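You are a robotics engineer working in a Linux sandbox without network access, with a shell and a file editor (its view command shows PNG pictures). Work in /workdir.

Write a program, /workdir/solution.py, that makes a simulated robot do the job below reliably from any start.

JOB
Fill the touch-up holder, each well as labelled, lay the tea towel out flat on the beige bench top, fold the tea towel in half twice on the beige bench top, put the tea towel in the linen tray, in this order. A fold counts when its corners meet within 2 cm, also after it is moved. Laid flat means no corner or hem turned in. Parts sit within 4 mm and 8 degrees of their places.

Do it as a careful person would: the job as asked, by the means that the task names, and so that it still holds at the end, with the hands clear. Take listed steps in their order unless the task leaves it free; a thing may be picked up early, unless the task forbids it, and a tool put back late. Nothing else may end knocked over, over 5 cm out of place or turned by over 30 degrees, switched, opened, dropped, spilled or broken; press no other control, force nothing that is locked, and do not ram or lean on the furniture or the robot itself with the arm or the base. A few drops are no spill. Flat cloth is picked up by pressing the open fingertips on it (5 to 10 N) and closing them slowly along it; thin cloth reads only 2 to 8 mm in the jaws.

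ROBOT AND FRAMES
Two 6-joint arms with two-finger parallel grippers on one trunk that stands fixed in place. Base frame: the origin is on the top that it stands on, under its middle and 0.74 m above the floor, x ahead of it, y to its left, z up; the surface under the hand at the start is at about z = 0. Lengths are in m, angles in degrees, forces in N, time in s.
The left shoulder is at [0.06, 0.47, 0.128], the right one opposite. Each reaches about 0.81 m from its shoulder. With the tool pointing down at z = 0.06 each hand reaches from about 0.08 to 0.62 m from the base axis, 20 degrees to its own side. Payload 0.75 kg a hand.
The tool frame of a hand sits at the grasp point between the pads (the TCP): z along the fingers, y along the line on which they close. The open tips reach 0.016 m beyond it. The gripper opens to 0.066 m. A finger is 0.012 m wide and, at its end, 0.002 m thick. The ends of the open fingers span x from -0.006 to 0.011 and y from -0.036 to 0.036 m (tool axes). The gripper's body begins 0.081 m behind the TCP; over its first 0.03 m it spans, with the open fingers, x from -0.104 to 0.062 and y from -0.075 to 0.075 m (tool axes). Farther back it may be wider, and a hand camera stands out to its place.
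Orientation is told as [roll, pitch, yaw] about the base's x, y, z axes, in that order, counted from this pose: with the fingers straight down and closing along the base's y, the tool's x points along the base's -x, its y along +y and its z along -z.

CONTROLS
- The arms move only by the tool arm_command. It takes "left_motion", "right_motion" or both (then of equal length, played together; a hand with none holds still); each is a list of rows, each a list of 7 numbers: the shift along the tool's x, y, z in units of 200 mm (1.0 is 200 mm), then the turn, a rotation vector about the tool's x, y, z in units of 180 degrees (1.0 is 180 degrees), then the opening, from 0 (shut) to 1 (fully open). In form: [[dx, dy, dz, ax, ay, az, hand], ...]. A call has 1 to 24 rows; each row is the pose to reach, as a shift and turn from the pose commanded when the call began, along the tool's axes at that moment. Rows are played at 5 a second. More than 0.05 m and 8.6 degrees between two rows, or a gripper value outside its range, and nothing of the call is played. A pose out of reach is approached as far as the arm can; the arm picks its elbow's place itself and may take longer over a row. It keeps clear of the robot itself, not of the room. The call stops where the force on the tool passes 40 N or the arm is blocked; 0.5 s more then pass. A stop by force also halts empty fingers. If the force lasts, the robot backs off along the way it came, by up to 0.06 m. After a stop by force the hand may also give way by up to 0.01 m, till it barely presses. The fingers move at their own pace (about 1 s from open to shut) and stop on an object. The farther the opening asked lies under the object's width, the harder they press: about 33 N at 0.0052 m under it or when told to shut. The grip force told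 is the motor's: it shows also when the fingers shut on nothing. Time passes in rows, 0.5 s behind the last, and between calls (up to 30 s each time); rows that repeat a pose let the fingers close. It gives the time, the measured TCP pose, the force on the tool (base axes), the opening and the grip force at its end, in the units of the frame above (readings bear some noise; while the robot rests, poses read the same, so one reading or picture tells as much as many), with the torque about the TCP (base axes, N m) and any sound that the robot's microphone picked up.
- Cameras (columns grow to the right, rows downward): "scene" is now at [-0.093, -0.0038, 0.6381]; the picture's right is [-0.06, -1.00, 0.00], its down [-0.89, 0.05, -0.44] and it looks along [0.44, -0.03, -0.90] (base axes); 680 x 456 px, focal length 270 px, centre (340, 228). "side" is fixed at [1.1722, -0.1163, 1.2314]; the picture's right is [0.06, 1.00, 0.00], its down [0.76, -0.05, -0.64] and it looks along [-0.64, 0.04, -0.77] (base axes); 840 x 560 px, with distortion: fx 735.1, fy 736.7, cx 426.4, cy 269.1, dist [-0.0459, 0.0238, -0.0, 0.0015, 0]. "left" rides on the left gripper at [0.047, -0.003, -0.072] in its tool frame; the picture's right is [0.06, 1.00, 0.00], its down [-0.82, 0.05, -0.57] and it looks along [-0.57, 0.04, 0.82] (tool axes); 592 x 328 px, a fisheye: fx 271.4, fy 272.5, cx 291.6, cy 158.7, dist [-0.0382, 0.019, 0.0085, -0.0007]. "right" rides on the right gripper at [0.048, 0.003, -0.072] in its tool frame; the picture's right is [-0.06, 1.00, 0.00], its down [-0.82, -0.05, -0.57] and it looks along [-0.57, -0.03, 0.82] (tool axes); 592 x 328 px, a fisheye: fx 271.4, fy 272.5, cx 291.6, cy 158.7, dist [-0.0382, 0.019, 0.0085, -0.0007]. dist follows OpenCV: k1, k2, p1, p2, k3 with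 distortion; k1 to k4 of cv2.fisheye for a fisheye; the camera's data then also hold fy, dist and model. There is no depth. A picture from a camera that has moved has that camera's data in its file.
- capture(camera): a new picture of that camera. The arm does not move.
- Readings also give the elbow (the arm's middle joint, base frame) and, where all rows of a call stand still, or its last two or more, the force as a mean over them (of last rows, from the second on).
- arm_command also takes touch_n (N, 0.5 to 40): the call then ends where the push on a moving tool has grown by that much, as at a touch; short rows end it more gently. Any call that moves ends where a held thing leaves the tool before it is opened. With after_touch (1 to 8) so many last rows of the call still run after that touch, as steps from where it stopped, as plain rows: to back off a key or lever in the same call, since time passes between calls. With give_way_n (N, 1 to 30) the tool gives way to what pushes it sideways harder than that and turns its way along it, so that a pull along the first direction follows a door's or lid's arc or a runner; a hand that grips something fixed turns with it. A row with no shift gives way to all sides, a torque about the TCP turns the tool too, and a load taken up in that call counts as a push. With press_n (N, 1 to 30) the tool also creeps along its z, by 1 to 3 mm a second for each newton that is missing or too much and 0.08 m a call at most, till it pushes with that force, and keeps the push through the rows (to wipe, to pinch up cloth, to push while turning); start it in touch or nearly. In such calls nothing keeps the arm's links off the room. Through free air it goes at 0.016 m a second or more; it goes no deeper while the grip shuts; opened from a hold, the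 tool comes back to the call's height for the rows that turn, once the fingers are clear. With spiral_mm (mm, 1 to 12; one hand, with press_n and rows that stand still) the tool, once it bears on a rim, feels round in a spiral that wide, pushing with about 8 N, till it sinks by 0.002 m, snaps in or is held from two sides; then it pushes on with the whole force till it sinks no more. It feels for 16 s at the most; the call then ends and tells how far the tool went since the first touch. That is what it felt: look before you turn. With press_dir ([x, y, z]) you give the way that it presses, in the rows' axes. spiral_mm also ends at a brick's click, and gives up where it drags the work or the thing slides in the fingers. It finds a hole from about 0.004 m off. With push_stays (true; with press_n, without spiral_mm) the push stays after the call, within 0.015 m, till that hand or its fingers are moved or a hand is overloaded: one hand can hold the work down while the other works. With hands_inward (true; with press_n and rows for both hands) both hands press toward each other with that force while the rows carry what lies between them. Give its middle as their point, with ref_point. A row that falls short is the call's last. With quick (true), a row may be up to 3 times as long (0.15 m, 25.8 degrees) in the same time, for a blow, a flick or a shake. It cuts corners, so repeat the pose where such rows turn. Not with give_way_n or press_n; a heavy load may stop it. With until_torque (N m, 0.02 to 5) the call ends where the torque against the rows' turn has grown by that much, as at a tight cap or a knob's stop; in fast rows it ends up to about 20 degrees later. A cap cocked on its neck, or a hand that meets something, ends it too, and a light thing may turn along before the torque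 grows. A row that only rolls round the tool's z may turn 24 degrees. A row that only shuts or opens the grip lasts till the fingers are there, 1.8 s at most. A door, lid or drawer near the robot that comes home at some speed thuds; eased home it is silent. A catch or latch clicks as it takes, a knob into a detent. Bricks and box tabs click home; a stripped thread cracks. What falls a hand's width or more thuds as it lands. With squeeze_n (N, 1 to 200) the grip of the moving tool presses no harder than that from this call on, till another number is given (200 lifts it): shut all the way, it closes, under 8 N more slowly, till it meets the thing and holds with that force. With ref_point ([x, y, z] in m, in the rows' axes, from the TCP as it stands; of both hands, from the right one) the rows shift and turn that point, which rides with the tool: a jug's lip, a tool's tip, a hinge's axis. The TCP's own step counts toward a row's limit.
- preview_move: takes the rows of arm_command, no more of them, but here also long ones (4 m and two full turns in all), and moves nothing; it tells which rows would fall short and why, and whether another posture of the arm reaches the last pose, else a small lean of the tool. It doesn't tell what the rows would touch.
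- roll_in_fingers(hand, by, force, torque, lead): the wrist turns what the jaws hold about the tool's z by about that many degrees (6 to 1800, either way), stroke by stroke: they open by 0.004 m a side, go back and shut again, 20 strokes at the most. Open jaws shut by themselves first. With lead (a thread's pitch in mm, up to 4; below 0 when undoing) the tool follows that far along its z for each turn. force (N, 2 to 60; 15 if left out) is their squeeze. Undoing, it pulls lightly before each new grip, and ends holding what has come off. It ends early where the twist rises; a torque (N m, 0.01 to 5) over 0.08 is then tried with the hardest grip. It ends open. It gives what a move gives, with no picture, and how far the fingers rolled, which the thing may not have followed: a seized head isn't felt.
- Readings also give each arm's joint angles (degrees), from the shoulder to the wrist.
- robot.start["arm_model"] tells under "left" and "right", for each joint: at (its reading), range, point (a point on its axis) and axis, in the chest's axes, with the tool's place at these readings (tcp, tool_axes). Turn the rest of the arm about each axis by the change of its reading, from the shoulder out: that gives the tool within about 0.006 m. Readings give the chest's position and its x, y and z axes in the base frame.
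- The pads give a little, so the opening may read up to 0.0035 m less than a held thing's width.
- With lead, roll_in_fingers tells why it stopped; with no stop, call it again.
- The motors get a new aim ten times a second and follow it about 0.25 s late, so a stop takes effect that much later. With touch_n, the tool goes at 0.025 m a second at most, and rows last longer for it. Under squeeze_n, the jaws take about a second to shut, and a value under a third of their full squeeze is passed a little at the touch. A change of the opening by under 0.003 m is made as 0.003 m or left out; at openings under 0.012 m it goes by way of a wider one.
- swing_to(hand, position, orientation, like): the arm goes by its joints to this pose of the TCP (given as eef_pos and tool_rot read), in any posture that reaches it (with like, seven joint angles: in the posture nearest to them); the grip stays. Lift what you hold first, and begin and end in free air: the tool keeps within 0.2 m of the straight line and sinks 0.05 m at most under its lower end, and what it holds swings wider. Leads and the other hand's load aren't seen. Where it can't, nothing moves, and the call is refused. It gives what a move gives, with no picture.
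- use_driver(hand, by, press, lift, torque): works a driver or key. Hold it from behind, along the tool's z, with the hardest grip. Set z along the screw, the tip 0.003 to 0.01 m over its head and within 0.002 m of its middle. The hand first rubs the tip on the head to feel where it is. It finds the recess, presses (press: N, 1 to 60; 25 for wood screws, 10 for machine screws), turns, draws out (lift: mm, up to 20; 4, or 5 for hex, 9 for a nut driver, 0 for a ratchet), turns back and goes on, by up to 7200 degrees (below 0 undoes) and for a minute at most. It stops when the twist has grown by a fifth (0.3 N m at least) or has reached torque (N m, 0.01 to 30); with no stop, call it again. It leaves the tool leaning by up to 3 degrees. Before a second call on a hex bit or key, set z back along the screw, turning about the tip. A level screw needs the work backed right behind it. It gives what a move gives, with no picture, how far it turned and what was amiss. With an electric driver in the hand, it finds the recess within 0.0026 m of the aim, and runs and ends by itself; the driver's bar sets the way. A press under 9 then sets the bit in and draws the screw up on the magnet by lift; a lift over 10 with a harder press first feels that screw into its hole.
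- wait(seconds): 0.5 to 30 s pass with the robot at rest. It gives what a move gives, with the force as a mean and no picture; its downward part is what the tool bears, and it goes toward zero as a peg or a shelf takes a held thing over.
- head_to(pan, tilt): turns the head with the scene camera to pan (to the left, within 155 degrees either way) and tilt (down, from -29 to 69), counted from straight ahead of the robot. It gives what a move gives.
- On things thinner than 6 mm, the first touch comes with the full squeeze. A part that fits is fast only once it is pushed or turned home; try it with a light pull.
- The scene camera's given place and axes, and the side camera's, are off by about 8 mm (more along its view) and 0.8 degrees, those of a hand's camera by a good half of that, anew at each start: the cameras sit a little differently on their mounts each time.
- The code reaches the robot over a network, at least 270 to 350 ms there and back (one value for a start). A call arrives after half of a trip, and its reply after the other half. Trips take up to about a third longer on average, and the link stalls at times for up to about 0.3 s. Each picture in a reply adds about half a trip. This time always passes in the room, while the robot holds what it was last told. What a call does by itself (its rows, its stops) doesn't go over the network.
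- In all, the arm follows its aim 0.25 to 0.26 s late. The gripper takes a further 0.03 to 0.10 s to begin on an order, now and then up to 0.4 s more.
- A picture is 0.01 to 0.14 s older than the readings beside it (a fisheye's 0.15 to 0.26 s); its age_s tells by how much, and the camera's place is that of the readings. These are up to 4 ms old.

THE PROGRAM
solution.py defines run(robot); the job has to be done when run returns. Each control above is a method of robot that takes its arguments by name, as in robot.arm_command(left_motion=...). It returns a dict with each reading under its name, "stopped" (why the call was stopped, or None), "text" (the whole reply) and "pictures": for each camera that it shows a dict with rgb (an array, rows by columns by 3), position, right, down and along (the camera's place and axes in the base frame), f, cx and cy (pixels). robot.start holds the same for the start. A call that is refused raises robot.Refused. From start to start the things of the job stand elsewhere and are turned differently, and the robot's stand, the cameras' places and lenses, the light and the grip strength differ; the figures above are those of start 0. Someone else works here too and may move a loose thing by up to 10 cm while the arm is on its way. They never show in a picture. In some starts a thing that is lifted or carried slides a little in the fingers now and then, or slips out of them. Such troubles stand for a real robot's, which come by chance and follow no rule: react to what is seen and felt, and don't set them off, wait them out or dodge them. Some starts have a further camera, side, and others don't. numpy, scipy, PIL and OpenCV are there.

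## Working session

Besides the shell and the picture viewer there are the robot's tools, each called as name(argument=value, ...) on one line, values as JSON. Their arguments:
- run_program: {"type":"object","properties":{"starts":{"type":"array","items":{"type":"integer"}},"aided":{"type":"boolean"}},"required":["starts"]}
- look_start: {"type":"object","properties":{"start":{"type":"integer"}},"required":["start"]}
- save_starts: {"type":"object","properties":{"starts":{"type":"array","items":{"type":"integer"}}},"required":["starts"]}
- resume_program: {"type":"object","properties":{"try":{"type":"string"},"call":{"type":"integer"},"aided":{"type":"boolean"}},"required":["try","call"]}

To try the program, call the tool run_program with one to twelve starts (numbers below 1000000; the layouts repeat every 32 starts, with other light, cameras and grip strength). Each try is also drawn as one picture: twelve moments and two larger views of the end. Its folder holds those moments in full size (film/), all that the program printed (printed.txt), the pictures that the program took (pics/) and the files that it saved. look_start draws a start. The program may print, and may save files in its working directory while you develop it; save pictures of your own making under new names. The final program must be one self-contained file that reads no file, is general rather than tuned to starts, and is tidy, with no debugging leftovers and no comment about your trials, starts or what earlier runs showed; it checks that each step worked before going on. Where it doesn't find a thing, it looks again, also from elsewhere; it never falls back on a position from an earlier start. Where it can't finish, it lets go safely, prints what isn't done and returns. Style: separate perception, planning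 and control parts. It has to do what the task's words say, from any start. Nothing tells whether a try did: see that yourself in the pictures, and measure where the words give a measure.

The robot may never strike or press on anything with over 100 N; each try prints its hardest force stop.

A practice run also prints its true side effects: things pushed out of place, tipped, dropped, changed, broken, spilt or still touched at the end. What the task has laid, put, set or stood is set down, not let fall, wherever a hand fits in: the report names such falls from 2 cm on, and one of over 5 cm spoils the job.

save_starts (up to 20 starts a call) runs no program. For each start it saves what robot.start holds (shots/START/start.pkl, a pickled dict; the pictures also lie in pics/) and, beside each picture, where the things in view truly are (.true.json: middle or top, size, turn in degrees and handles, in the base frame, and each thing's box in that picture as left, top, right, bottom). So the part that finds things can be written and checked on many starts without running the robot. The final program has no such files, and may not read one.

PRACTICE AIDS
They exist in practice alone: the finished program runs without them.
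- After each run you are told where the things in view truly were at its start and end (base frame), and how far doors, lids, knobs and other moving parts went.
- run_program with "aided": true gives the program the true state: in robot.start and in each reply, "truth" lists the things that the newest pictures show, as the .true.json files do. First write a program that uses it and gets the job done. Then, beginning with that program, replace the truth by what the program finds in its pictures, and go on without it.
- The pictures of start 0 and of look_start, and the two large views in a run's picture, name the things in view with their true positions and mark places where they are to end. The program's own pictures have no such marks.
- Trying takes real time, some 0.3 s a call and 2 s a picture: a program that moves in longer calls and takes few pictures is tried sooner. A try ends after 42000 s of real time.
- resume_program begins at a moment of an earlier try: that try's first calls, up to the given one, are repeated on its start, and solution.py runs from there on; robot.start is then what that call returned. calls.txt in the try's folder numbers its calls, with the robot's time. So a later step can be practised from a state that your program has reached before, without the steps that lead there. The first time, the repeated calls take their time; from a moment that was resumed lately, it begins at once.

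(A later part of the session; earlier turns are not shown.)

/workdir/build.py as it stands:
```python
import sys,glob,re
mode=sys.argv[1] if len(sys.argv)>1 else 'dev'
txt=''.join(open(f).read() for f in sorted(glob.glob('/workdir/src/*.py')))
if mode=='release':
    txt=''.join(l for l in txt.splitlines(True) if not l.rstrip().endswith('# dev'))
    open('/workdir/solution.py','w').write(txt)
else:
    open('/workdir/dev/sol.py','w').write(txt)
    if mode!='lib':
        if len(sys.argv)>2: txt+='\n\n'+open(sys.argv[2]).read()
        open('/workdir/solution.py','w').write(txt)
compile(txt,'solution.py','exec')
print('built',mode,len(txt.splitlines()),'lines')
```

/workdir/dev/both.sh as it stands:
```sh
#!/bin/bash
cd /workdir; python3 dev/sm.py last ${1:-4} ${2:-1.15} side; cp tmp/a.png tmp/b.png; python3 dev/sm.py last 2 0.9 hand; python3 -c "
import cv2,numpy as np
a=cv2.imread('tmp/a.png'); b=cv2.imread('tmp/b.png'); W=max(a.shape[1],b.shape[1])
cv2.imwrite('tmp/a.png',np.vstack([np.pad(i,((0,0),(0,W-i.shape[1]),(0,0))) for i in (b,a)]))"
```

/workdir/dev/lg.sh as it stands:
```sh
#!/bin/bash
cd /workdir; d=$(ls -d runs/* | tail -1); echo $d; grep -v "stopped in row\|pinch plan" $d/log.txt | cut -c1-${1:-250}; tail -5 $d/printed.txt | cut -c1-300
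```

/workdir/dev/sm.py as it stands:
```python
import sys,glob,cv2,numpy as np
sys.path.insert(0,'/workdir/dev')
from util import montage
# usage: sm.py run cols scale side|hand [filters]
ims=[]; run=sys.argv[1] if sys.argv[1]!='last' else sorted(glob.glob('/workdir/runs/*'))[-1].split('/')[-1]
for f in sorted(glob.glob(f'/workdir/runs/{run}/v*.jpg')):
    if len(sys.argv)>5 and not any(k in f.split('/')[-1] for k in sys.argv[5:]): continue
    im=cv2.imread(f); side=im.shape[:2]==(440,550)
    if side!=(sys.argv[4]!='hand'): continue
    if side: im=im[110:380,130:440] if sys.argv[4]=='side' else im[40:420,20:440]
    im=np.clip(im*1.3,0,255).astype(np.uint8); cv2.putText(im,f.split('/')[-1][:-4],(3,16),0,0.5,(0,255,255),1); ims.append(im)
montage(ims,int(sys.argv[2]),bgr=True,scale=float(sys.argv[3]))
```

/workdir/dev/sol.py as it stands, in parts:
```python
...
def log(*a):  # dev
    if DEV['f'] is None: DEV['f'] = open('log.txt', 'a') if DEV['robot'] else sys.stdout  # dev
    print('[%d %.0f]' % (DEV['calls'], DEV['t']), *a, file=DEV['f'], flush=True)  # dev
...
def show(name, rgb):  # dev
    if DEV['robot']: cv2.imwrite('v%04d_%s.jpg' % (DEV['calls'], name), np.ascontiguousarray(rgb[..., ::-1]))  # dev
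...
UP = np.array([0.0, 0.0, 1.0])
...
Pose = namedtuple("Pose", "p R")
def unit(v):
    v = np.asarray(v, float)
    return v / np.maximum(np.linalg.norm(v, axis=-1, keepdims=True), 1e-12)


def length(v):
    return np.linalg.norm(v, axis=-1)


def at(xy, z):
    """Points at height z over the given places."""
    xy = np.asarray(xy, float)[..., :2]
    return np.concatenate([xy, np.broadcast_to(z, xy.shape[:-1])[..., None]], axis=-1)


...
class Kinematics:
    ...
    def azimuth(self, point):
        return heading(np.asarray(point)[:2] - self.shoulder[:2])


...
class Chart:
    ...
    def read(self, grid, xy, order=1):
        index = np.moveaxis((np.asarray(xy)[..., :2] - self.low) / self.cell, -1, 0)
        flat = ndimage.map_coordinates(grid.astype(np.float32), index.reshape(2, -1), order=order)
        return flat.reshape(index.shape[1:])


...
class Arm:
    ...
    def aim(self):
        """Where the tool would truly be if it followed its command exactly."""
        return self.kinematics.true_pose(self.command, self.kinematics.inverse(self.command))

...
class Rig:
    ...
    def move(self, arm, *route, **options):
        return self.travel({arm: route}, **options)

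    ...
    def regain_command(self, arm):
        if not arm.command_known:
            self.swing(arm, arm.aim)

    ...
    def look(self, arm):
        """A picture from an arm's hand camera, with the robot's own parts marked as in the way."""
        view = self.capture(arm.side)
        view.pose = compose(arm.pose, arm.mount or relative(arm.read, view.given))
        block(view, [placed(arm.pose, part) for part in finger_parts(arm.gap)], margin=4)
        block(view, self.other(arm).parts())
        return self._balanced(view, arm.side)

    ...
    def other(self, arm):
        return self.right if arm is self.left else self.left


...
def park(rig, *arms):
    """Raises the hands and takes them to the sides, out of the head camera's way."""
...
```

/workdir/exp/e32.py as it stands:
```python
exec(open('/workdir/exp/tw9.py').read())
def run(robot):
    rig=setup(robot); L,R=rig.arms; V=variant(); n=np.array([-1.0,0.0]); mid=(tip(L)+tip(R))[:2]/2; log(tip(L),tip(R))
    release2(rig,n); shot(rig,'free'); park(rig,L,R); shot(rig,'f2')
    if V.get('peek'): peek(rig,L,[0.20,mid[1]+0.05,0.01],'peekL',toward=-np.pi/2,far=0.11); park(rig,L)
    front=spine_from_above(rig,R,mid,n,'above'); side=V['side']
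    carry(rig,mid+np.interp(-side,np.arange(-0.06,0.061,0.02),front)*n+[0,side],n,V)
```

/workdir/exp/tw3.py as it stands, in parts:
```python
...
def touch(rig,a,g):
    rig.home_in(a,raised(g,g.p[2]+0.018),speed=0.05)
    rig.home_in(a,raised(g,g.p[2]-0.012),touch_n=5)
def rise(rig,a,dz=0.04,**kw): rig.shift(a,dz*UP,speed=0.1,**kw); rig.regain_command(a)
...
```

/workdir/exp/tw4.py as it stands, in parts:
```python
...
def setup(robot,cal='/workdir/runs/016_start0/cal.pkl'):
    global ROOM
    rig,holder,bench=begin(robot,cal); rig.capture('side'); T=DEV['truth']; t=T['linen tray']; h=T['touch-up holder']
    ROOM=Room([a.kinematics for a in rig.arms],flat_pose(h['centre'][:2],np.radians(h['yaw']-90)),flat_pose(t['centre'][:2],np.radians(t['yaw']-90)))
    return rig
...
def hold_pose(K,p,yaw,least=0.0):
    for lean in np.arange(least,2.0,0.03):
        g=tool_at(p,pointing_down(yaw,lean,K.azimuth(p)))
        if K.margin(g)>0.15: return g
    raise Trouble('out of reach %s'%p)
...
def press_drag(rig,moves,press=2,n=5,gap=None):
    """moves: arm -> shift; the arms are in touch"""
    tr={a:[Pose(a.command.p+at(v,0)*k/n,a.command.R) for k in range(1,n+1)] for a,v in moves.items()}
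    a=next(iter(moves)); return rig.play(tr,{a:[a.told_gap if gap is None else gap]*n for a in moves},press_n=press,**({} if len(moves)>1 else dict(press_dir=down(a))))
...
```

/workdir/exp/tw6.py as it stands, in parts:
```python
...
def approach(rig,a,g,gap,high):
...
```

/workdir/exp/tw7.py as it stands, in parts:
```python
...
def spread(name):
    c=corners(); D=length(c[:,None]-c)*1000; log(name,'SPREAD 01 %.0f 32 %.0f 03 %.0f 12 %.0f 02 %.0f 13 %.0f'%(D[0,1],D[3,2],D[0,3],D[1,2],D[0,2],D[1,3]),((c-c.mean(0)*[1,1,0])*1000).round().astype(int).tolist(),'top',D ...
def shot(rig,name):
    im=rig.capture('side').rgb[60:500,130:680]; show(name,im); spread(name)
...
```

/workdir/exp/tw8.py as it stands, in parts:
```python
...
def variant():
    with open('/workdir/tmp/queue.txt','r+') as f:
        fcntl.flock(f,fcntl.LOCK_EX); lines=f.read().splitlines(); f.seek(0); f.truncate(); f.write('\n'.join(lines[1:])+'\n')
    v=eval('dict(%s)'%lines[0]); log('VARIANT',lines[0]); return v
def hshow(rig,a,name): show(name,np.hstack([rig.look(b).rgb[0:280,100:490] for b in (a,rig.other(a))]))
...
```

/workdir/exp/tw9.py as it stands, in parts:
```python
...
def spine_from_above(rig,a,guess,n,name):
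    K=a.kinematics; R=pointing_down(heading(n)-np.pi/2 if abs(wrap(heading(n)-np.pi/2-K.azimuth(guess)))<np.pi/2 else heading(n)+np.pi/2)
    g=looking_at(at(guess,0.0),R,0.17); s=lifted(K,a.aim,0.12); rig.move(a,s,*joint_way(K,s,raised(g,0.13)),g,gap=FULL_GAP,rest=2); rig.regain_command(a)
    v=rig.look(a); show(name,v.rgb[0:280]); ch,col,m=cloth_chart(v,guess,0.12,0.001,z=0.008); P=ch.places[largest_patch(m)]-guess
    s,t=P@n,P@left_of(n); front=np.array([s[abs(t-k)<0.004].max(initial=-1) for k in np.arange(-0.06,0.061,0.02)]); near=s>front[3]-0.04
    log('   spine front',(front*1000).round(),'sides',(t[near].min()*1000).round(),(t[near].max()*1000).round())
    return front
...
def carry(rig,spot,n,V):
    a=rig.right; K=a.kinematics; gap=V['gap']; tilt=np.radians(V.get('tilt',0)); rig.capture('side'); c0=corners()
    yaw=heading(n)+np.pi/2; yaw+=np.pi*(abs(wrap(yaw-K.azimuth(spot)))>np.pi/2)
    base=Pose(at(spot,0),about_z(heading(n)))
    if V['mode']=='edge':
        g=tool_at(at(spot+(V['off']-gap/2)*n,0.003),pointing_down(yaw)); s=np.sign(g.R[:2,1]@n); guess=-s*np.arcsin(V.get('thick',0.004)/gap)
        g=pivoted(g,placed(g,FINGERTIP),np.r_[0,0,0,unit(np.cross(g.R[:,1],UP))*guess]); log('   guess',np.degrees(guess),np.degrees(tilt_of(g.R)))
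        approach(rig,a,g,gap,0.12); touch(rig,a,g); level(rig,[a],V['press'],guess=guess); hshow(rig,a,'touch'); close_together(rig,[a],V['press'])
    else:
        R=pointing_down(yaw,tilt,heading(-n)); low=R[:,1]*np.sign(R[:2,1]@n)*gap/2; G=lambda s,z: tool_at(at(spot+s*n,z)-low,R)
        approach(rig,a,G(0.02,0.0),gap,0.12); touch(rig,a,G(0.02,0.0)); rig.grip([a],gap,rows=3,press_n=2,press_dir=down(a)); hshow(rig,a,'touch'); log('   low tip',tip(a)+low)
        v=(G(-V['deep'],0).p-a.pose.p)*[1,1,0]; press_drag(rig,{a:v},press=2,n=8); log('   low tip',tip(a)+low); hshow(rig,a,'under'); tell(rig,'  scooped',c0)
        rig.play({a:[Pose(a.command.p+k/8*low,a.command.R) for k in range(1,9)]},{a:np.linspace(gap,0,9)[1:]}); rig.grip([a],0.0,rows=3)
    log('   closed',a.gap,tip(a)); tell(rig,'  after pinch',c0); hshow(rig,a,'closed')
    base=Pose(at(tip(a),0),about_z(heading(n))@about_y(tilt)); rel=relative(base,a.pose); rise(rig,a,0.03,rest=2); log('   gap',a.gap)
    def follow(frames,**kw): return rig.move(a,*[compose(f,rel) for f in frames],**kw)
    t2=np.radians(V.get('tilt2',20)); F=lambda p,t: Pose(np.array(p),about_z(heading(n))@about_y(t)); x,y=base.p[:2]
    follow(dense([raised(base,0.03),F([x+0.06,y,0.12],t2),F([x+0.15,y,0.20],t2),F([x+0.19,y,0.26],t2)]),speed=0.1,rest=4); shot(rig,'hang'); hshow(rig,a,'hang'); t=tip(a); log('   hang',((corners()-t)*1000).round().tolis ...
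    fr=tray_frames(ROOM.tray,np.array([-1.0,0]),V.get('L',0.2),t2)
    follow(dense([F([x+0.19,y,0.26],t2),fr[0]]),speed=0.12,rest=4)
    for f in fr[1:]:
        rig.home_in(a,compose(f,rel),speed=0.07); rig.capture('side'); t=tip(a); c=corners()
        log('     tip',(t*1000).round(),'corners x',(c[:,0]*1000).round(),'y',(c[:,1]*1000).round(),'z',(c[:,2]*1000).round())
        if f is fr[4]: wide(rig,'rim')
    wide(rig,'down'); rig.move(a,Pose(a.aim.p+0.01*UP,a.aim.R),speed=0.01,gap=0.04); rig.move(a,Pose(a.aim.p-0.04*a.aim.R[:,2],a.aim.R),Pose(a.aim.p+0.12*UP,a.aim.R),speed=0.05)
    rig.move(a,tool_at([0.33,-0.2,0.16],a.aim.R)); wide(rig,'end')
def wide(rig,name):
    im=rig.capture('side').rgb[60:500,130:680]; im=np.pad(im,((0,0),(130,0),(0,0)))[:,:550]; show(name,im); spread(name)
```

resume_program(try="runs/045_start0", call=509, aided=true)

```text
start 0: the program crashed; ended at 933 s after 16 calls; force stops 0; side effects: none; picture: runs/046_start0/film.png
truly, at the start (base frame, m): cleaner bottle middle [0.035, 0.133, 0.053], turned -175.0 degrees; swab tube middle [0.122, 0.154, 0.043], turned -133.0 degrees; cavity paint pot middle [0.221, 0.215, 0.03], turned 92.0 degrees; primer pot middle [0.304, 0.379, 0.03], turned -76.0 degrees; thinner bottle middle [0.389, 0.181, 0.04], turned 47.0 degrees; polish jar middle [0.181, 0.385, 0.028], turned 116.0 degrees; grease pot middle [0.268, 0.461, 0.028], turned -78.0 degrees; brush tube middle [0.024, 0.278, 0.043], turned 170.0 degrees; sanding paste pot middle [0.326, 0.313, 0.028], turned -26.0 degrees; tea towel middle [0.434, -0.061, 0.021], its own corners [[0.446, -0.108, 0.002], [0.314, -0.132, 0.01], [0.495, 0.01, 0.03], [0.559, -0.116, 0.001]], 22% lying open; beige bench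 top top [0.26, -0.02, 0.0], turned 90.0 degrees; tray top [0.41, -0.415, 0.004], turned 90.0 degrees; touch-up holder middle [0.475, 0.32, 0.016], turned 90.0 degrees; linen tray middle [0.41, -0.415, 0.015], turned 90.0 degrees
truly, at the end (base frame, m): cleaner bottle middle [0.403, 0.261, 0.059], turned -161.0 degrees; swab tube middle [0.402, 0.322, 0.049], turned -78.0 degrees; cavity paint pot middle [0.402, 0.383, 0.036], turned 136.0 degrees; primer pot middle [0.464, 0.262, 0.036], turned -83.0 degrees; thinner bottle middle [0.463, 0.321, 0.046], turned 38.0 degrees; polish jar middle [0.465, 0.382, 0.034], turned 139.0 degrees; grease pot middle [0.525, 0.261, 0.034], turned -100.0 degrees; brush tube middle [0.526, 0.321, 0.049], turned -106.0 degrees; sanding paste pot middle [0.526, 0.382, 0.034], turned -5.0 degrees; tea towel middle [0.315, 0.242, 0.011], its own corners [[0.39, 0.205, 0.002], [0.394, 0.205, 0.003], [0.383, 0.217, 0.001], [0.383, 0.21, 0.002]], 17% lying open; beige bench top top [0.26, -0.02, 0.0], turned 90.0 degrees; tray top [0.41, -0.415, 0.004], turned 90.0 degrees; touch-up holder middle [0.469, 0.322, 0.016], turned 90.0 degrees; steel parts dish middle [0.12, 0.81, 0.191], turned 90.0 degrees
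Traceback (most recent call last):
  File "solution.py", line 1669, in run
    front=spine_from_above(rig,R,mid,n,'above'); side=V['side']
  File "<string>", line 11, in spine_from_above
ValueError: zero-size array to reduction operation minimum which has no identity
```

```bash
cd /workdir; dev/lg.sh 200 | grep -v "route room\|slide\|options"; dev/both.sh 4 1.1
```

```text
runs/046_start0
[2 0] VARIANT peek=1,mode='edge',side=0.015,gap=0.044,off=0.005,press=8
[2 0] [0.1834 0.048  0.0095] [ 0.179  -0.0666  0.0128]
[7 908] free SPREAD 01 4 32 6 03 9 12 12 02 10 13 12 [[4, 2, 3], [4, 5, 5], [-6, -1, 1], [-2, -5, 2]] top 0.102
[10 916] f2 SPREAD 01 4 32 7 03 9 12 16 02 14 13 12 [[3, -4, 2], [7, -4, 3], [-5, 8, 1], [-5, 1, 2]] top 0.041
    front=spine_from_above(rig,R,mid,n,'above'); side=V['side']
  File "<string>", line 11, in spine_from_above
    return umr_minimum(a, axis, None, out, keepdims, initial, where)
ValueError: zero-size array to reduction operation minimum which has no identity
```

View /workdir/tmp/a.png

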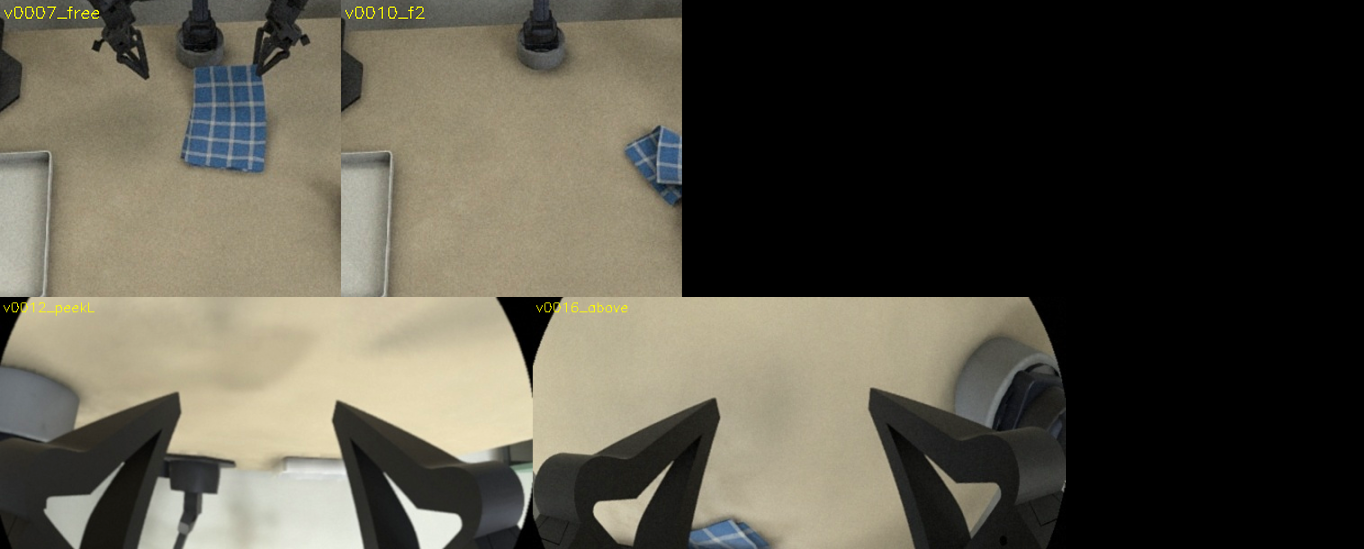

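```bash
cd /workdir; cat runs/046_start0/log.txt | cut -c1-200; tail -16 runs/046_start0/calls.txt; ls runs/046_start0/pics | tail
```

```text
[2 0] VARIANT peek=1,mode='edge',side=0.015,gap=0.044,off=0.005,press=8
[2 0] [0.1834 0.048  0.0095] [ 0.179  -0.0666  0.0128]
[7 908] free SPREAD 01 4 32 6 03 9 12 12 02 10 13 12 [[4, 2, 3], [4, 5, 5], [-6, -1, 1], [-2, -5, 2]] top 0.102
[10 916] f2 SPREAD 01 4 32 7 03 9 12 16 02 14 13 12 [[3, -4, 2], [7, -4, 3], [-5, 8, 1], [-5, 1, 2]] top 0.041
510 900.3 s capture
511 900.8 s capture
512 902.1 s swing_to
513 903.1 s swing_to
514 905.2 s arm_command
515 908.3 s arm_command
516 908.6 s capture
517 912.7 s arm_command
518 916.5 s arm_command
519 916.9 s capture
520 921.7 s arm_command
521 922.1 s capture
522 923.5 s arm_command
523 927.2 s arm_command
524 931.9 s arm_command
525 932.2 s capture
568_side.json
568_side.png
573_side.json
573_side.png
576_side.json
576_side.png
578_left.json
578_left.png
582_right.json
582_right.png
```

```bash
cd /workdir; ls runs/046_start0/film runs/046_start0/pics | tail -40 | tr '\n' ' '; python3 - <<'EOF'
import cv2,numpy as np
a=cv2.imread('runs/046_start0/pics/573_side.png')[150:330,380:560]
b=cv2.imread('runs/045_start0/v0140_f2down.jpg')[60:280,100:300]
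c=cv2.imread('runs/045_start0/v0105_f2hang.jpg')[60:280,100:300]
ims=[cv2.resize(i,(int(i.shape[1]*520/i.shape[0]),520),interpolation=cv2.INTER_CUBIC) for i in (a,b,c)]
cv2.imwrite('tmp/a.png',np.clip(np.hstack(ims)*1.5,0,255).astype(np.uint8))
EOF
```

```text
runs/046_start0/film: 00_687s.png 01_725s.png 02_725s.png 03_763s.png 04_804s.png 05_804s.png 06_847s.png 07_847s.png 08_892s.png 09_900s.png 10_900s.png 11_933s.png  runs/046_start0/pics: 566_side.json 566_side.png 567_scene.json 567_scene.png 568_side.json 568_side.png 573_side.json 573_side.png 576_side.json 576_side.png 578_left.json 578_left.png 582_right.json 582_right.png 
```

View /workdir/tmp/a.png

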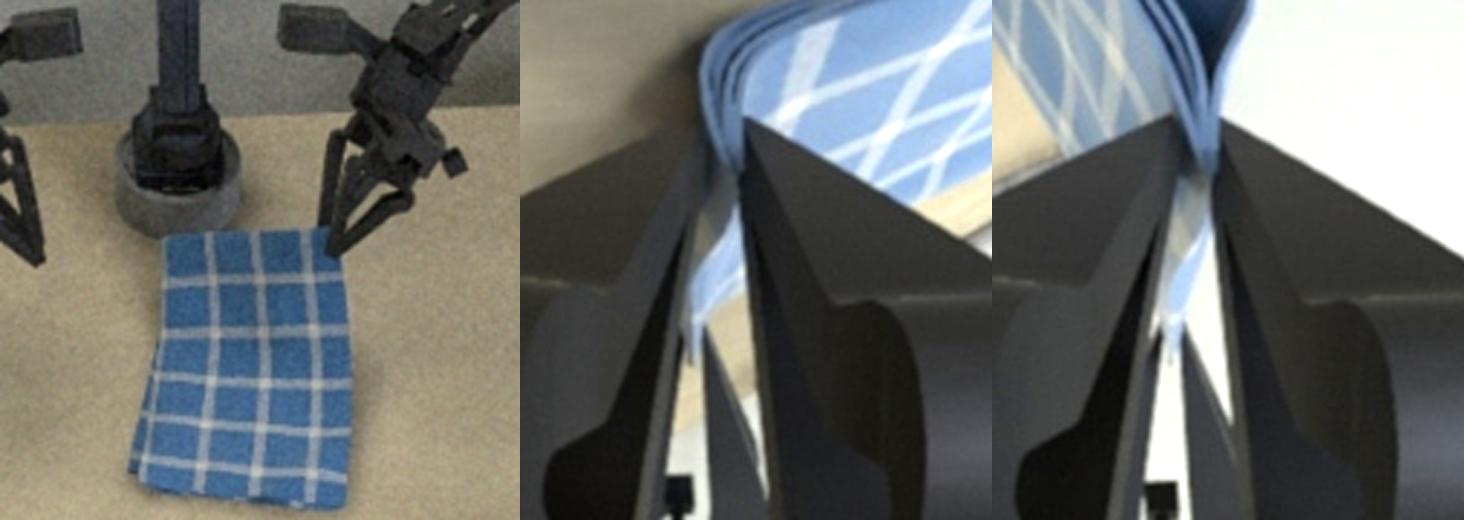

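```bash
cd /workdir; cat >> exp/tw9.py <<'EOF'
def release3(rig,n,gap=0.04):
    for a in rig.arms: rig.regain_command(a)
    for a in rig.arms:
        b=rig.other(a); out=unit((tip(a)-tip(b))*[1,1,0])
        rig.move(a,Pose(a.aim.p+0.012*UP,a.aim.R),speed=0.01,gap=gap); hshow(rig,a,a.side+'open'); spread('open %.3f'%a.gap)
        rig.move(a,Pose(a.aim.p-0.02*a.aim.R[:,2]+0.015*out,a.aim.R),speed=0.03,rest=2); hshow(rig,a,a.side+'out'); log(tip(a),a.force)
        rig.move(a,Pose(a.aim.p-0.02*a.aim.R[:,2]+0.015*out,a.aim.R),speed=0.03,rest=2); hshow(rig,a,a.side+'out2'); log(tip(a),a.force); shot(rig,a.side+'out2')
EOF
sed -i 's/release2(rig,n)/release3(rig,n)/' exp/e32.py
printf "peek=1,mode='edge',side=0.015,gap=0.044,off=0.005,press=8\nmode='scoop',side=0.015,gap=0.04,tilt=35,deep=0.015\n" > tmp/queue.txt
python3 build.py dev exp/e32.py
```

```text
built dev 1670 lines
```

resume_program(try="runs/045_start0", call=509, aided=true)

```text
start 0: the program ran to its end; ended at 1015 s after 80 calls; force stops 0; side effects: none; picture: runs/047_start0/film.png
truly, at the start (base frame, m): cleaner bottle middle [0.035, 0.133, 0.053], turned -175.0 degrees; swab tube middle [0.122, 0.154, 0.043], turned -133.0 degrees; cavity paint pot middle [0.221, 0.215, 0.03], turned 92.0 degrees; primer pot middle [0.304, 0.379, 0.03], turned -76.0 degrees; thinner bottle middle [0.389, 0.181, 0.04], turned 47.0 degrees; polish jar middle [0.181, 0.385, 0.028], turned 116.0 degrees; grease pot middle [0.268, 0.461, 0.028], turned -78.0 degrees; brush tube middle [0.024, 0.278, 0.043], turned 170.0 degrees; sanding paste pot middle [0.326, 0.313, 0.028], turned -26.0 degrees; tea towel middle [0.434, -0.061, 0.021], its own corners [[0.446, -0.108, 0.002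], [0.314, -0.132, 0.01], [0.495, 0.01, 0.03], [0.559, -0.116, 0.001]], 22% lying open; beige bench top top [0.26, -0.02, 0.0], turned 90.0 degrees; tray top [0.41, -0.415, 0.004], turned 90.0 degrees; touch-up holder middle [0.475, 0.32, 0.016], turned 90.0 degrees; linen tray middle [0.41, -0.415, 0.015], turned 90.0 degrees
truly, at the end (base frame, m): cleaner bottle middle [0.403, 0.261, 0.059], turned -161.0 degrees; swab tube middle [0.402, 0.322, 0.049], turned -78.0 degrees; cavity paint pot middle [0.402, 0.383, 0.036], turned 136.0 degrees; primer pot middle [0.464, 0.262, 0.036], turned -83.0 degrees; thinner bottle middle [0.463, 0.321, 0.046], turned 38.0 degrees; polish jar middle [0.465, 0.382, 0.034], turned 139.0 degrees; grease pot middle [0.525, 0.261, 0.034], turned -100.0 degrees; brush tube middle [0.526, 0.321, 0.049], turned -106.0 degrees; sanding paste pot middle [0.526, 0.382, 0.034], turned -5.0 degrees; tea towel middle [0.433, -0.421, 0.021], its own corners [[0.597, -0.412, 0.015], [0.486, -0.384, 0.025], [0.503, -0.389, 0.02], [0.436, -0.405, 0.005]], 27% lying open; beige bench top top [0.26, -0.02, 0.0], turned 90.0 degrees; tray top [0.41, -0.415, 0.004], turned 90.0 degrees; linen tray middle [0.41, -0.415, 0.015], turned 90.0 degrees; touch-up holder middle [0.469, 0.322, 0.016], turned 90.0 degrees; steel parts dish middle [0.12, 0.81, 0.191], turned 90.0 degrees
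```

```bash
cd /workdir; dev/lg.sh 200 | grep -v "route room\|slide\|options"; dev/both.sh 4 1.1
```

```text
runs/047_start0
[2 0] VARIANT peek=1,mode='edge',side=0.015,gap=0.044,off=0.005,press=8
[2 0] [0.1834 0.048  0.0095] [ 0.179  -0.0666  0.0128]
[7 905] open 0.039 SPREAD 01 4 32 6 03 10 12 11 02 10 13 13 [[3, 3, 3], [2, 6, 5], [-5, -2, 1], [0, -6, 2]] top 0.026
[10 909] [0.1753 0.0763 0.0234] [ 0.4 -3.8 -2.5]
[13 912] [0.1681 0.1014 0.0389] [-0.1 -5.1 -1.9]
[14 912] leftout2 SPREAD 01 4 32 7 03 10 12 12 02 10 13 13 [[3, 3, 3], [2, 6, 5], [-6, -2, 1], [0, -6, 2]] top 0.025
[17 916] open 0.040 SPREAD 01 4 32 6 03 9 12 11 02 10 13 12 [[3, 3, 3], [2, 6, 5], [-5, -2, 1], [0, -5, 2]] top 0.018
[20 920] [ 0.1716 -0.0949  0.0275] [ 1.   4.3 -3.1]
[23 924] [ 0.1637 -0.1199  0.044 ] [ 1.5  4.4 -2. ]
[24 924] rightout2 SPREAD 01 4 32 6 03 9 12 11 02 10 13 12 [[3, 3, 3], [2, 6, 5], [-5, -2, 1], [0, -5, 2]] top 0.018
[25 924] free SPREAD 01 4 32 6 03 9 12 11 02 10 13 12 [[3, 3, 3], [2, 6, 5], [-5, -2, 1], [0, -5, 2]] top 0.018
[28 934] f2 SPREAD 01 4 32 6 03 9 12 11 02 10 13 12 [[3, 3, 3], [2, 6, 5], [-5, -2, 1], [0, -5, 2]] top 0.018
[34 950]    spine front [16. 16. 16. 17. 18. 18. 18.] sides -78.0 62.0
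[35 950]    guess -5.215908570454124 -5.215908570454123
[44 965]    level right -5.12/-0.63/7 -5.11/-0.86/9 -4.70/-0.69/9 -3.99/0.33/8 -3.99/0.37/8 -4.29/-0.39/9 at [0.1822 0.0078 0.0016]
[47 970]    closed 0.01 [0.1804 0.0101 0.0038]
[48 970]   after pinch corners [[-11, 1, 2], [-21, 4, 2], [-10, 2, 0], [-9, 2, 1]] sides [13. 12.  7.  7.] open 0.25 top 0.028
[52 975]    gap 0.0092
[53 979]    SHORT right hand out of reach, approached as far as the arm can row 14 (row 14: the arm is stretched; short by 0.008 m and 0.0 degrees)
[54 979] hang SPREAD 01 46 32 142 03 113 12 21 02 39 13 134 [[5, 18, 3], [15, 28, 47], [14, 42, 32], [-35, -88, 3]] top 0.249
[56 979]    hang [[10.0, 31.0, -228.0], [21.0, 41.0, -185.0], [20.0, 55.0, -200.0], [-30.0, -75.0, -229.0]]
[60 989]      tip [ 604. -417.  203.] corners x [636. 597. 609. 483.] y [-430. -395. -398. -407.] z [-96.  15.   1.   7.]
[62 992]      tip [ 537. -413.  216.] corners x [614. 573. 577. 483.] y [-427. -394. -397. -407.] z [-72.  32.  11.   7.]
[64 994]      tip [ 495. -415.  197.] corners x [619. 570. 580. 483.] y [-427. -394. -397. -407.] z [-71.  28.  10.   7.]
[66 996]      tip [ 466. -414.  161.] corners x [617. 574. 585. 483.] y [-433. -391. -395. -407.] z [-78.  27.  11.   7.]
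[67 996] rim SPREAD 01 121 32 103 03 161 12 20 02 102 13 95 [[52, -26, -78], [9, 16, 27], [20, 12, 11], [-82, 0, 7]] top 0.178
[69 999]      tip [ 444. -414.  128.] corners x [619. 575. 587. 483.] y [-434. -390. -394. -408.] z [-78.  27.  12.   7.]
[71 1001]      tip [ 410. -416.  102.] corners x [623. 569. 584. 483.] y [-427. -388. -392. -408.] z [-68.  31.  18.   7.]
[73 1004]      tip [ 346. -415.   51.] corners x [631. 522. 539. 467.] y [-418. -384. -388. -407.] z [-8. 26. 20.  5.]
[75 1006]      tip [ 304. -414.   22.] corners x [597. 484. 501. 436.] y [-412. -383. -388. -405.] z [17. 26. 22.  5.]
[76 1006] down SPREAD 01 117 32 69 03 162 12 18 02 99 13 57 [[93, -15, 17], [-20, 14, 26], [-3, 9, 22], [-68, -8, 5]] top 0.051
[80 1015] end SPREAD 01 115 32 70 03 161 12 18 02 97 13 58 [[92, -14, 15], [-19, 14, 25], [-2, 9, 20], [-69, -8, 5]] top 0.05
```

View /workdir/tmp/a.png

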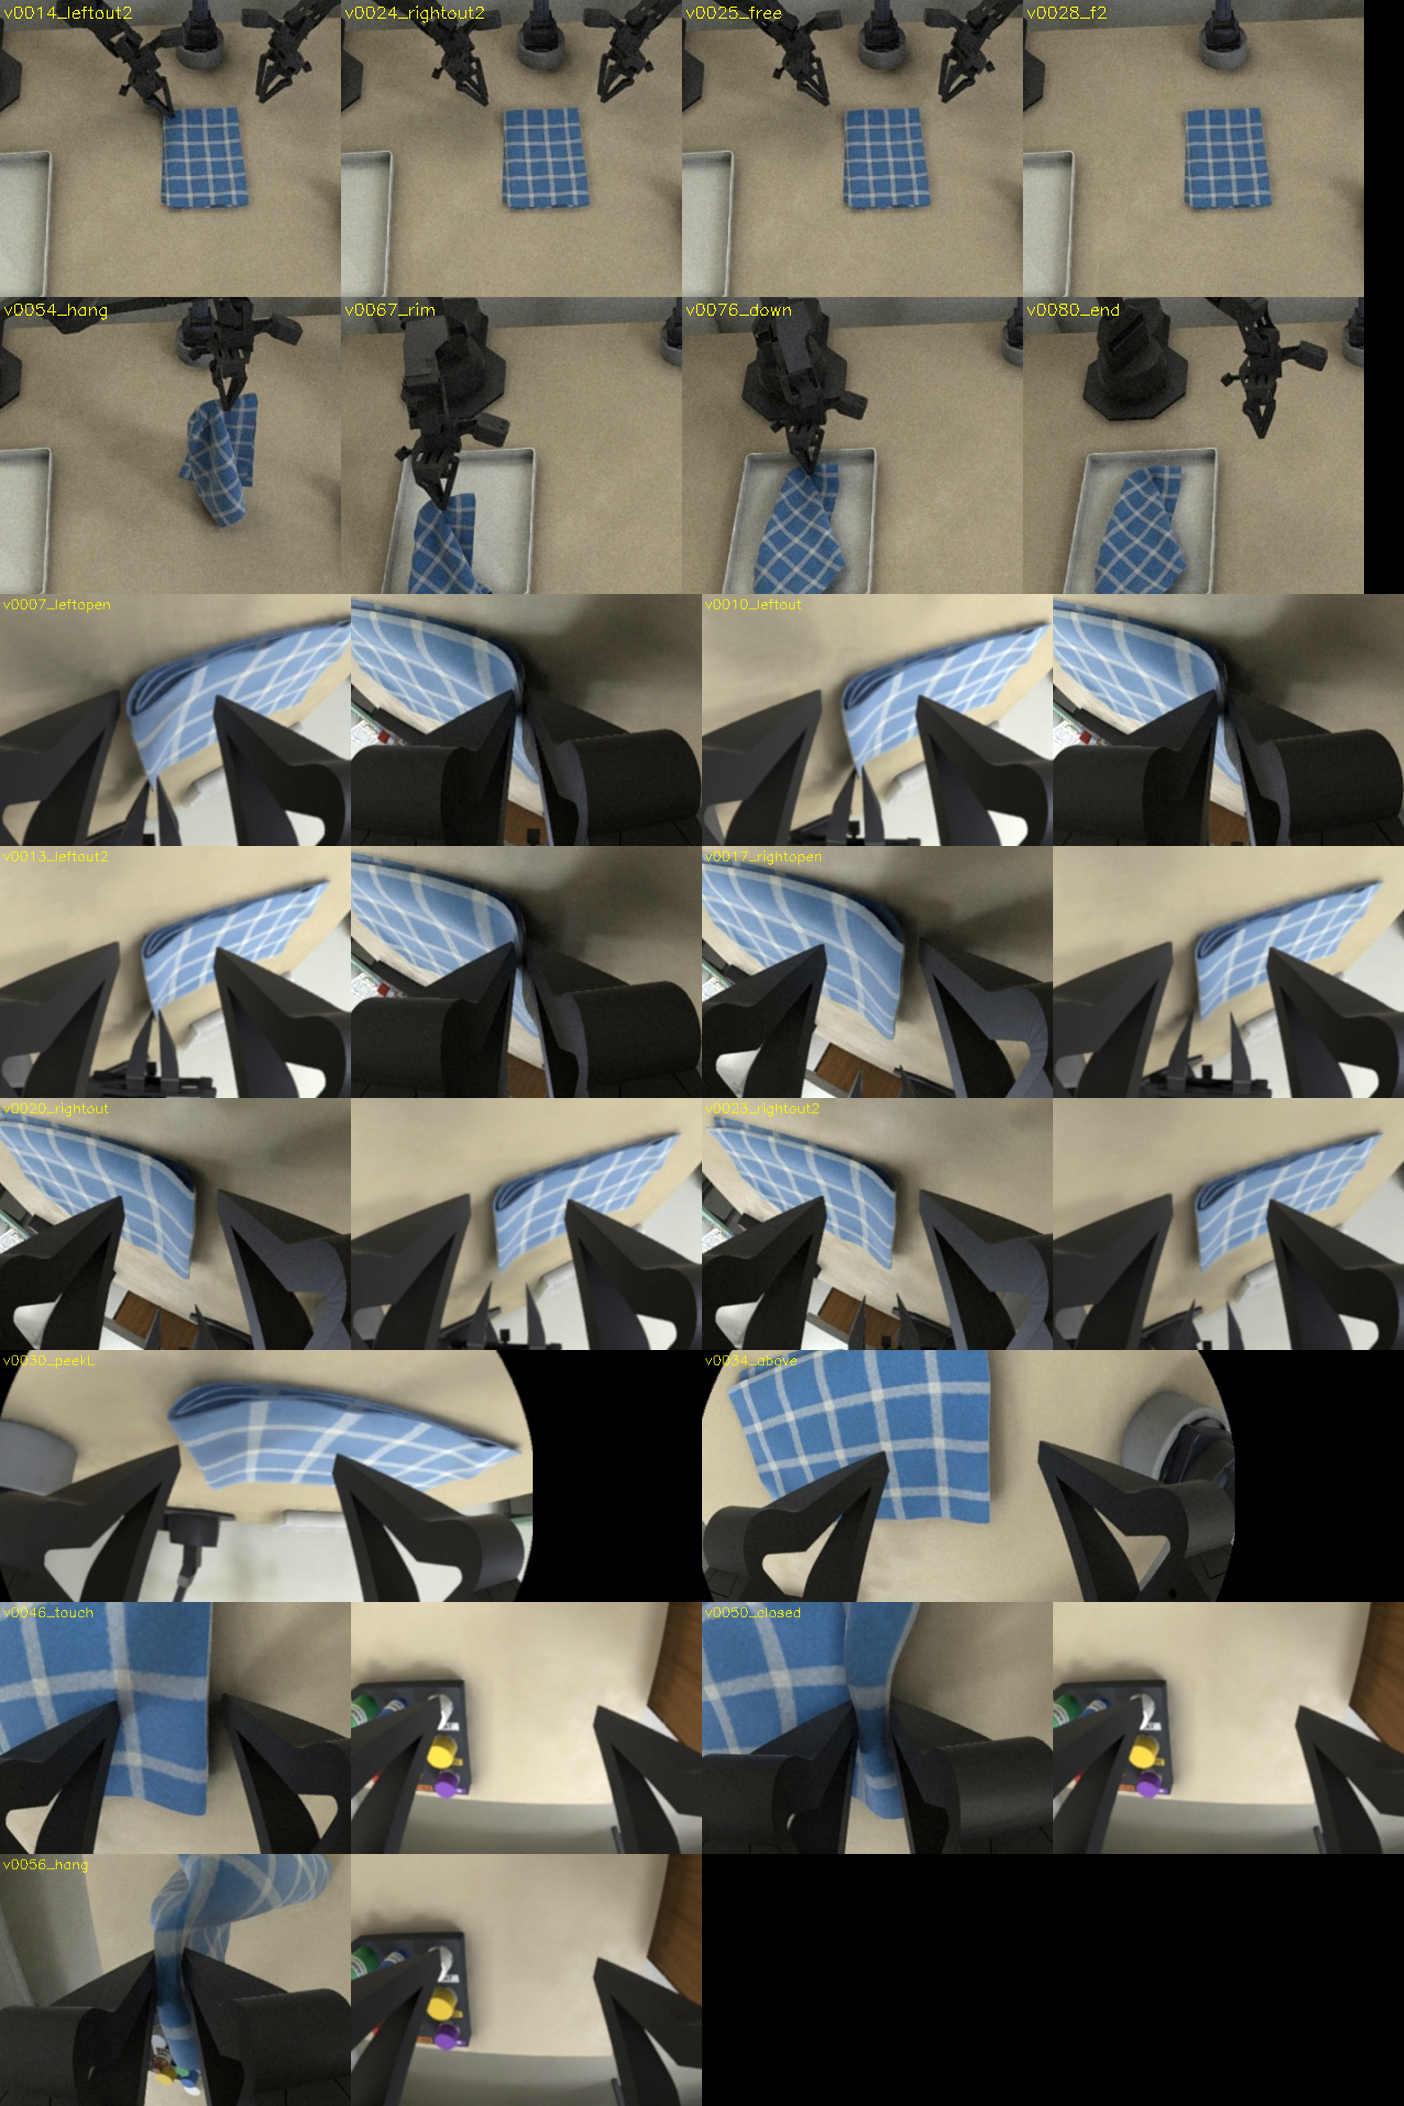

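```bash
cd /workdir; cat tmp/queue.txt; sed -n 535,545p runs/047_start0/calls.txt
```

```text
mode='scoop',side=0.015,gap=0.04,tilt=35,deep=0.015
535 929.9 s arm_command
536 934.0 s arm_command
537 934.4 s capture
538 939.3 s arm_command
539 939.6 s capture
540 941.2 s arm_command
541 944.9 s arm_command
542 949.6 s arm_command
543 950.0 s capture
544 950.5 s capture
545 952.4 s arm_command
```

```bash
cd /workdir; cat >> exp/tw9.py <<'EOF'
def release3(rig,n,gap=0.04):
    for a in rig.arms: rig.regain_command(a)
    for a in rig.arms:
        b=rig.other(a); out=unit((tip(a)-tip(b))*[1,1,0])
        rig.move(a,Pose(a.aim.p+0.012*UP,a.aim.R),speed=0.01,gap=gap)
        rig.move(a,Pose(a.aim.p-0.04*a.aim.R[:,2]+0.03*out,a.aim.R),speed=0.04,rest=1)
def shove(rig,a,p,v,press=3):
    g=hold_pose(a.kinematics,at(p,0.004),a.kinematics.azimuth(p)); approach(rig,a,g,0.0,0.12); touch(rig,a,g); log('   shove z',tip(a))
    press_drag(rig,{a:v},press=press,n=int(length(v)/0.012)+1); rise(rig,a)
def hshow(rig,a,name): show(name,rig.look(a).rgb[0:280,100:490])
EOF
cat > exp/e32.py <<'EOF'
exec(open('/workdir/exp/tw9.py').read())
def run(robot):
    rig=setup(robot); L,R=rig.arms; V=variant(); n=np.array([-1.0,0.0]); mid=(tip(L)+tip(R))[:2]/2
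    release3(rig,n); park(rig,L); v=np.array([0.10,-0.08]); shove(rig,R,mid-0.09*n,v); mid=mid+v; shot(rig,'shoved')
    front=spine_from_above(rig,R,mid,n,'above'); side=V['side']
    carry(rig,mid+np.interp(-side,np.arange(-0.06,0.061,0.02),front)*n+[0,side],n,V)
EOF
sed -i 's/F(\[x+0.06,y,0.12\],t2),F(\[x+0.15,y,0.20\],t2),F(\[x+0.19,y,0.26\],t2)/F([x+0.03,y,0.12],t2),F([x+0.09,y,0.20],t2),F([x+0.11,y-0.04,0.25],t2)/; s/follow(dense(\[F(\[x+0.19,y,0.26\],t2),fr\[0\]\])/follow(dense([F([x+0.11,y-0.04,0.25],t2),fr[0]])/' exp/tw9.py
sed -i "s/    im=rig.capture('side').rgb\[60:500,130:680\]; im=np.pad(im,((0,0),(130,0),(0,0)))\[:,:550\]; show/    im=rig.capture('side').rgb[110:550,0:550]; show/" exp/tw9.py
cat > dev/both.sh <<'EOF'
#!/bin/bash
cd /workdir; python3 dev/sm.py last ${1:-4} ${2:-1.1} side; cp tmp/a.png tmp/b.png; python3 dev/sm.py last ${3:-4} ${4:-0.8} hand; python3 -c "
import cv2,numpy as np
a=cv2.imread('tmp/a.png'); b=cv2.imread('tmp/b.png'); W=max(a.shape[1],b.shape[1])
c=np.vstack([np.pad(i,((0,0),(0,W-i.shape[1]),(0,0))) for i in (b,a)]); s=min(1,1400/W,1200/c.shape[0])
cv2.imwrite('tmp/a.png',cv2.resize(c,None,fx=s,fy=s,interpolation=cv2.INTER_AREA))"
EOF
sed -i 's/show(name,v.rgb\[0:280\]); ch,col/show(name,v.rgb[0:280,100:490]); ch,col/' exp/tw9.py
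printf "mode='scoop',side=0.005,gap=0.04,tilt=45,deep=0.022,L=0.195\n" > tmp/queue.txt
python3 build.py dev exp/e32.py
```

```text
built dev 1669 lines
```

resume_program(try="runs/045_start0", call=509, aided=true)

```text
start 0: the program ran to its end; ended at 991 s after 59 calls; force stops 0; side effects: none; picture: runs/048_start0/film.png
truly, at the start (base frame, m): cleaner bottle middle [0.035, 0.133, 0.053], turned -175.0 degrees; swab tube middle [0.122, 0.154, 0.043], turned -133.0 degrees; cavity paint pot middle [0.221, 0.215, 0.03], turned 92.0 degrees; primer pot middle [0.304, 0.379, 0.03], turned -76.0 degrees; thinner bottle middle [0.389, 0.181, 0.04], turned 47.0 degrees; polish jar middle [0.181, 0.385, 0.028], turned 116.0 degrees; grease pot middle [0.268, 0.461, 0.028], turned -78.0 degrees; brush tube middle [0.024, 0.278, 0.043], turned 170.0 degrees; sanding paste pot middle [0.326, 0.313, 0.028], turned -26.0 degrees; tea towel middle [0.434, -0.061, 0.021], its own corners [[0.446, -0.108, 0.002], [0.314, -0.132, 0.01], [0.495, 0.01, 0.03], [0.559, -0.116, 0.001]], 22% lying open; beige bench top top [0.26, -0.02, 0.0], turned 90.0 degrees; tray top [0.41, -0.415, 0.004], turned 90.0 degrees; touch-up holder middle [0.475, 0.32, 0.016], turned 90.0 degrees; linen tray middle [0.41, -0.415, 0.015], turned 90.0 degrees
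truly, at the end (base frame, m): cleaner bottle middle [0.403, 0.261, 0.059], turned -161.0 degrees; swab tube middle [0.402, 0.322, 0.049], turned -78.0 degrees; cavity paint pot middle [0.402, 0.383, 0.036], turned 136.0 degrees; primer pot middle [0.464, 0.262, 0.036], turned -83.0 degrees; thinner bottle middle [0.463, 0.321, 0.046], turned 38.0 degrees; polish jar middle [0.465, 0.382, 0.034], turned 139.0 degrees; grease pot middle [0.525, 0.261, 0.034], turned -100.0 degrees; brush tube middle [0.526, 0.321, 0.049], turned -106.0 degrees; sanding paste pot middle [0.526, 0.382, 0.034], turned -5.0 degrees; tea towel middle [0.392, -0.416, 0.008], its own corners [[0.497, -0.348, 0.01], [0.495, -0.347, 0.011], [0.491, -0.34, 0.005], [0.497, -0.347, 0.008]], 27% lying open; beige bench top top [0.26, -0.02, 0.0], turned 90.0 degrees; tray top [0.41, -0.415, 0.004], turned 90.0 degrees; linen tray middle [0.41, -0.415, 0.015], turned 90.0 degrees; touch-up holder middle [0.469, 0.322, 0.016], turned 90.0 degrees; steel parts dish middle [0.12, 0.81, 0.191], turned 90.0 degrees
```

```bash
cd /workdir; dev/lg.sh 200 | grep -v "slide\|options"; dev/both.sh 5 0.9 5 0.7
```

```text
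runs/048_start0
[2 0] VARIANT mode='scoop',side=0.005,gap=0.04,tilt=45,deep=0.022,L=0.195
[9 917]    route room 0.059 apart 0.362
[12 924]    shove z [ 0.2715 -0.0081  0.0037]
[16 930] shoved SPREAD 01 4 32 7 03 8 12 12 02 10 13 12 [[3, 3, 3], [3, 6, 5], [-6, -2, 1], [1, -5, 2]] top 0.018
[18 932]    spine front [21. 21. 21. 22. 23. 24. 23.] sides -80.0 61.0
[19 932]    route room 0.022 apart 0.401
[24 941]    low tip [ 0.2391 -0.0825  0.002 ]
[25 944]    low tip [ 0.2737 -0.0857  0.0022]
[27 944]   scooped corners [[0, 0, 0], [0, 0, 0], [0, 0, 0], [0, 0, 0]] sides [ 4. 12.  7.  8.] open 0.27 top 0.017
[29 950]    closed 0.0048 [ 0.2846 -0.0833  0.0083]
[30 950]   after pinch corners [[3, -2, 2], [0, -2, 1], [5, 0, 0], [5, 0, 1]] sides [4. 8. 7. 6.] open 0.26 top 0.043
[33 954]    gap 0.0037
[35 959] hang SPREAD 01 5 32 9 03 8 12 17 02 14 13 11 [[5, -1, 34], [6, -2, 39], [-8, 5, 33], [-3, -3, 32]] top 0.249
[36 959]    hang [[4.0, 58.0, -198.0], [6.0, 57.0, -194.0], [-7.0, 65.0, -200.0], [-2.0, 57.0, -201.0]]
[39 966]      tip [ 608. -415.  201.] corners x [615. 616. 604. 607.] y [-351. -353. -344. -353.] z [3. 7. 2. 1.]
[41 968]      tip [ 541. -418.  216.] corners x [569. 569. 565. 569.] y [-352. -353. -344. -354.] z [20. 24. 20. 17.]
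[43 970]      tip [ 504. -414.  197.] corners x [577. 577. 569. 576.] y [-350. -349. -342. -352.] z [15. 20. 14. 13.]
[45 972]      tip [ 473. -415.  162.] corners x [583. 585. 576. 582.] y [-349. -347. -341. -350.] z [ 7. 12.  7.  5.]
[46 972] rim SPREAD 01 6 32 11 03 2 12 12 02 11 13 8 [[2, -2, 7], [4, 0, 12], [-5, 6, 7], [1, -3, 5]] top 0.179
[48 975]      tip [ 452. -415.  128.] corners x [588. 589. 580. 587.] y [-349. -347. -341. -350.] z [12. 18. 10. 10.]
[50 977]      tip [ 418. -417.  105.] corners x [546. 545. 540. 546.] y [-345. -345. -338. -345.] z [10. 11.  5.  8.]
[52 980]      tip [ 356. -414.   56.] corners x [532. 531. 526. 532.] y [-346. -346. -338. -346.] z [10. 11.  5.  8.]
[54 982]      tip [ 308. -415.   25.] corners x [497. 495. 491. 497.] y [-348. -347. -340. -347.] z [10. 11.  5.  8.]
[55 982] down SPREAD 01 2 32 10 03 2 12 10 02 11 13 4 [[1, -3, 10], [0, -2, 11], [-4, 5, 5], [2, -2, 8]] top 0.046
[59 991] end SPREAD 01 2 32 10 03 2 12 10 02 11 13 4 [[2, -3, 10], [0, -2, 11], [-4, 5, 5], [2, -2, 8]] top 0.021
```

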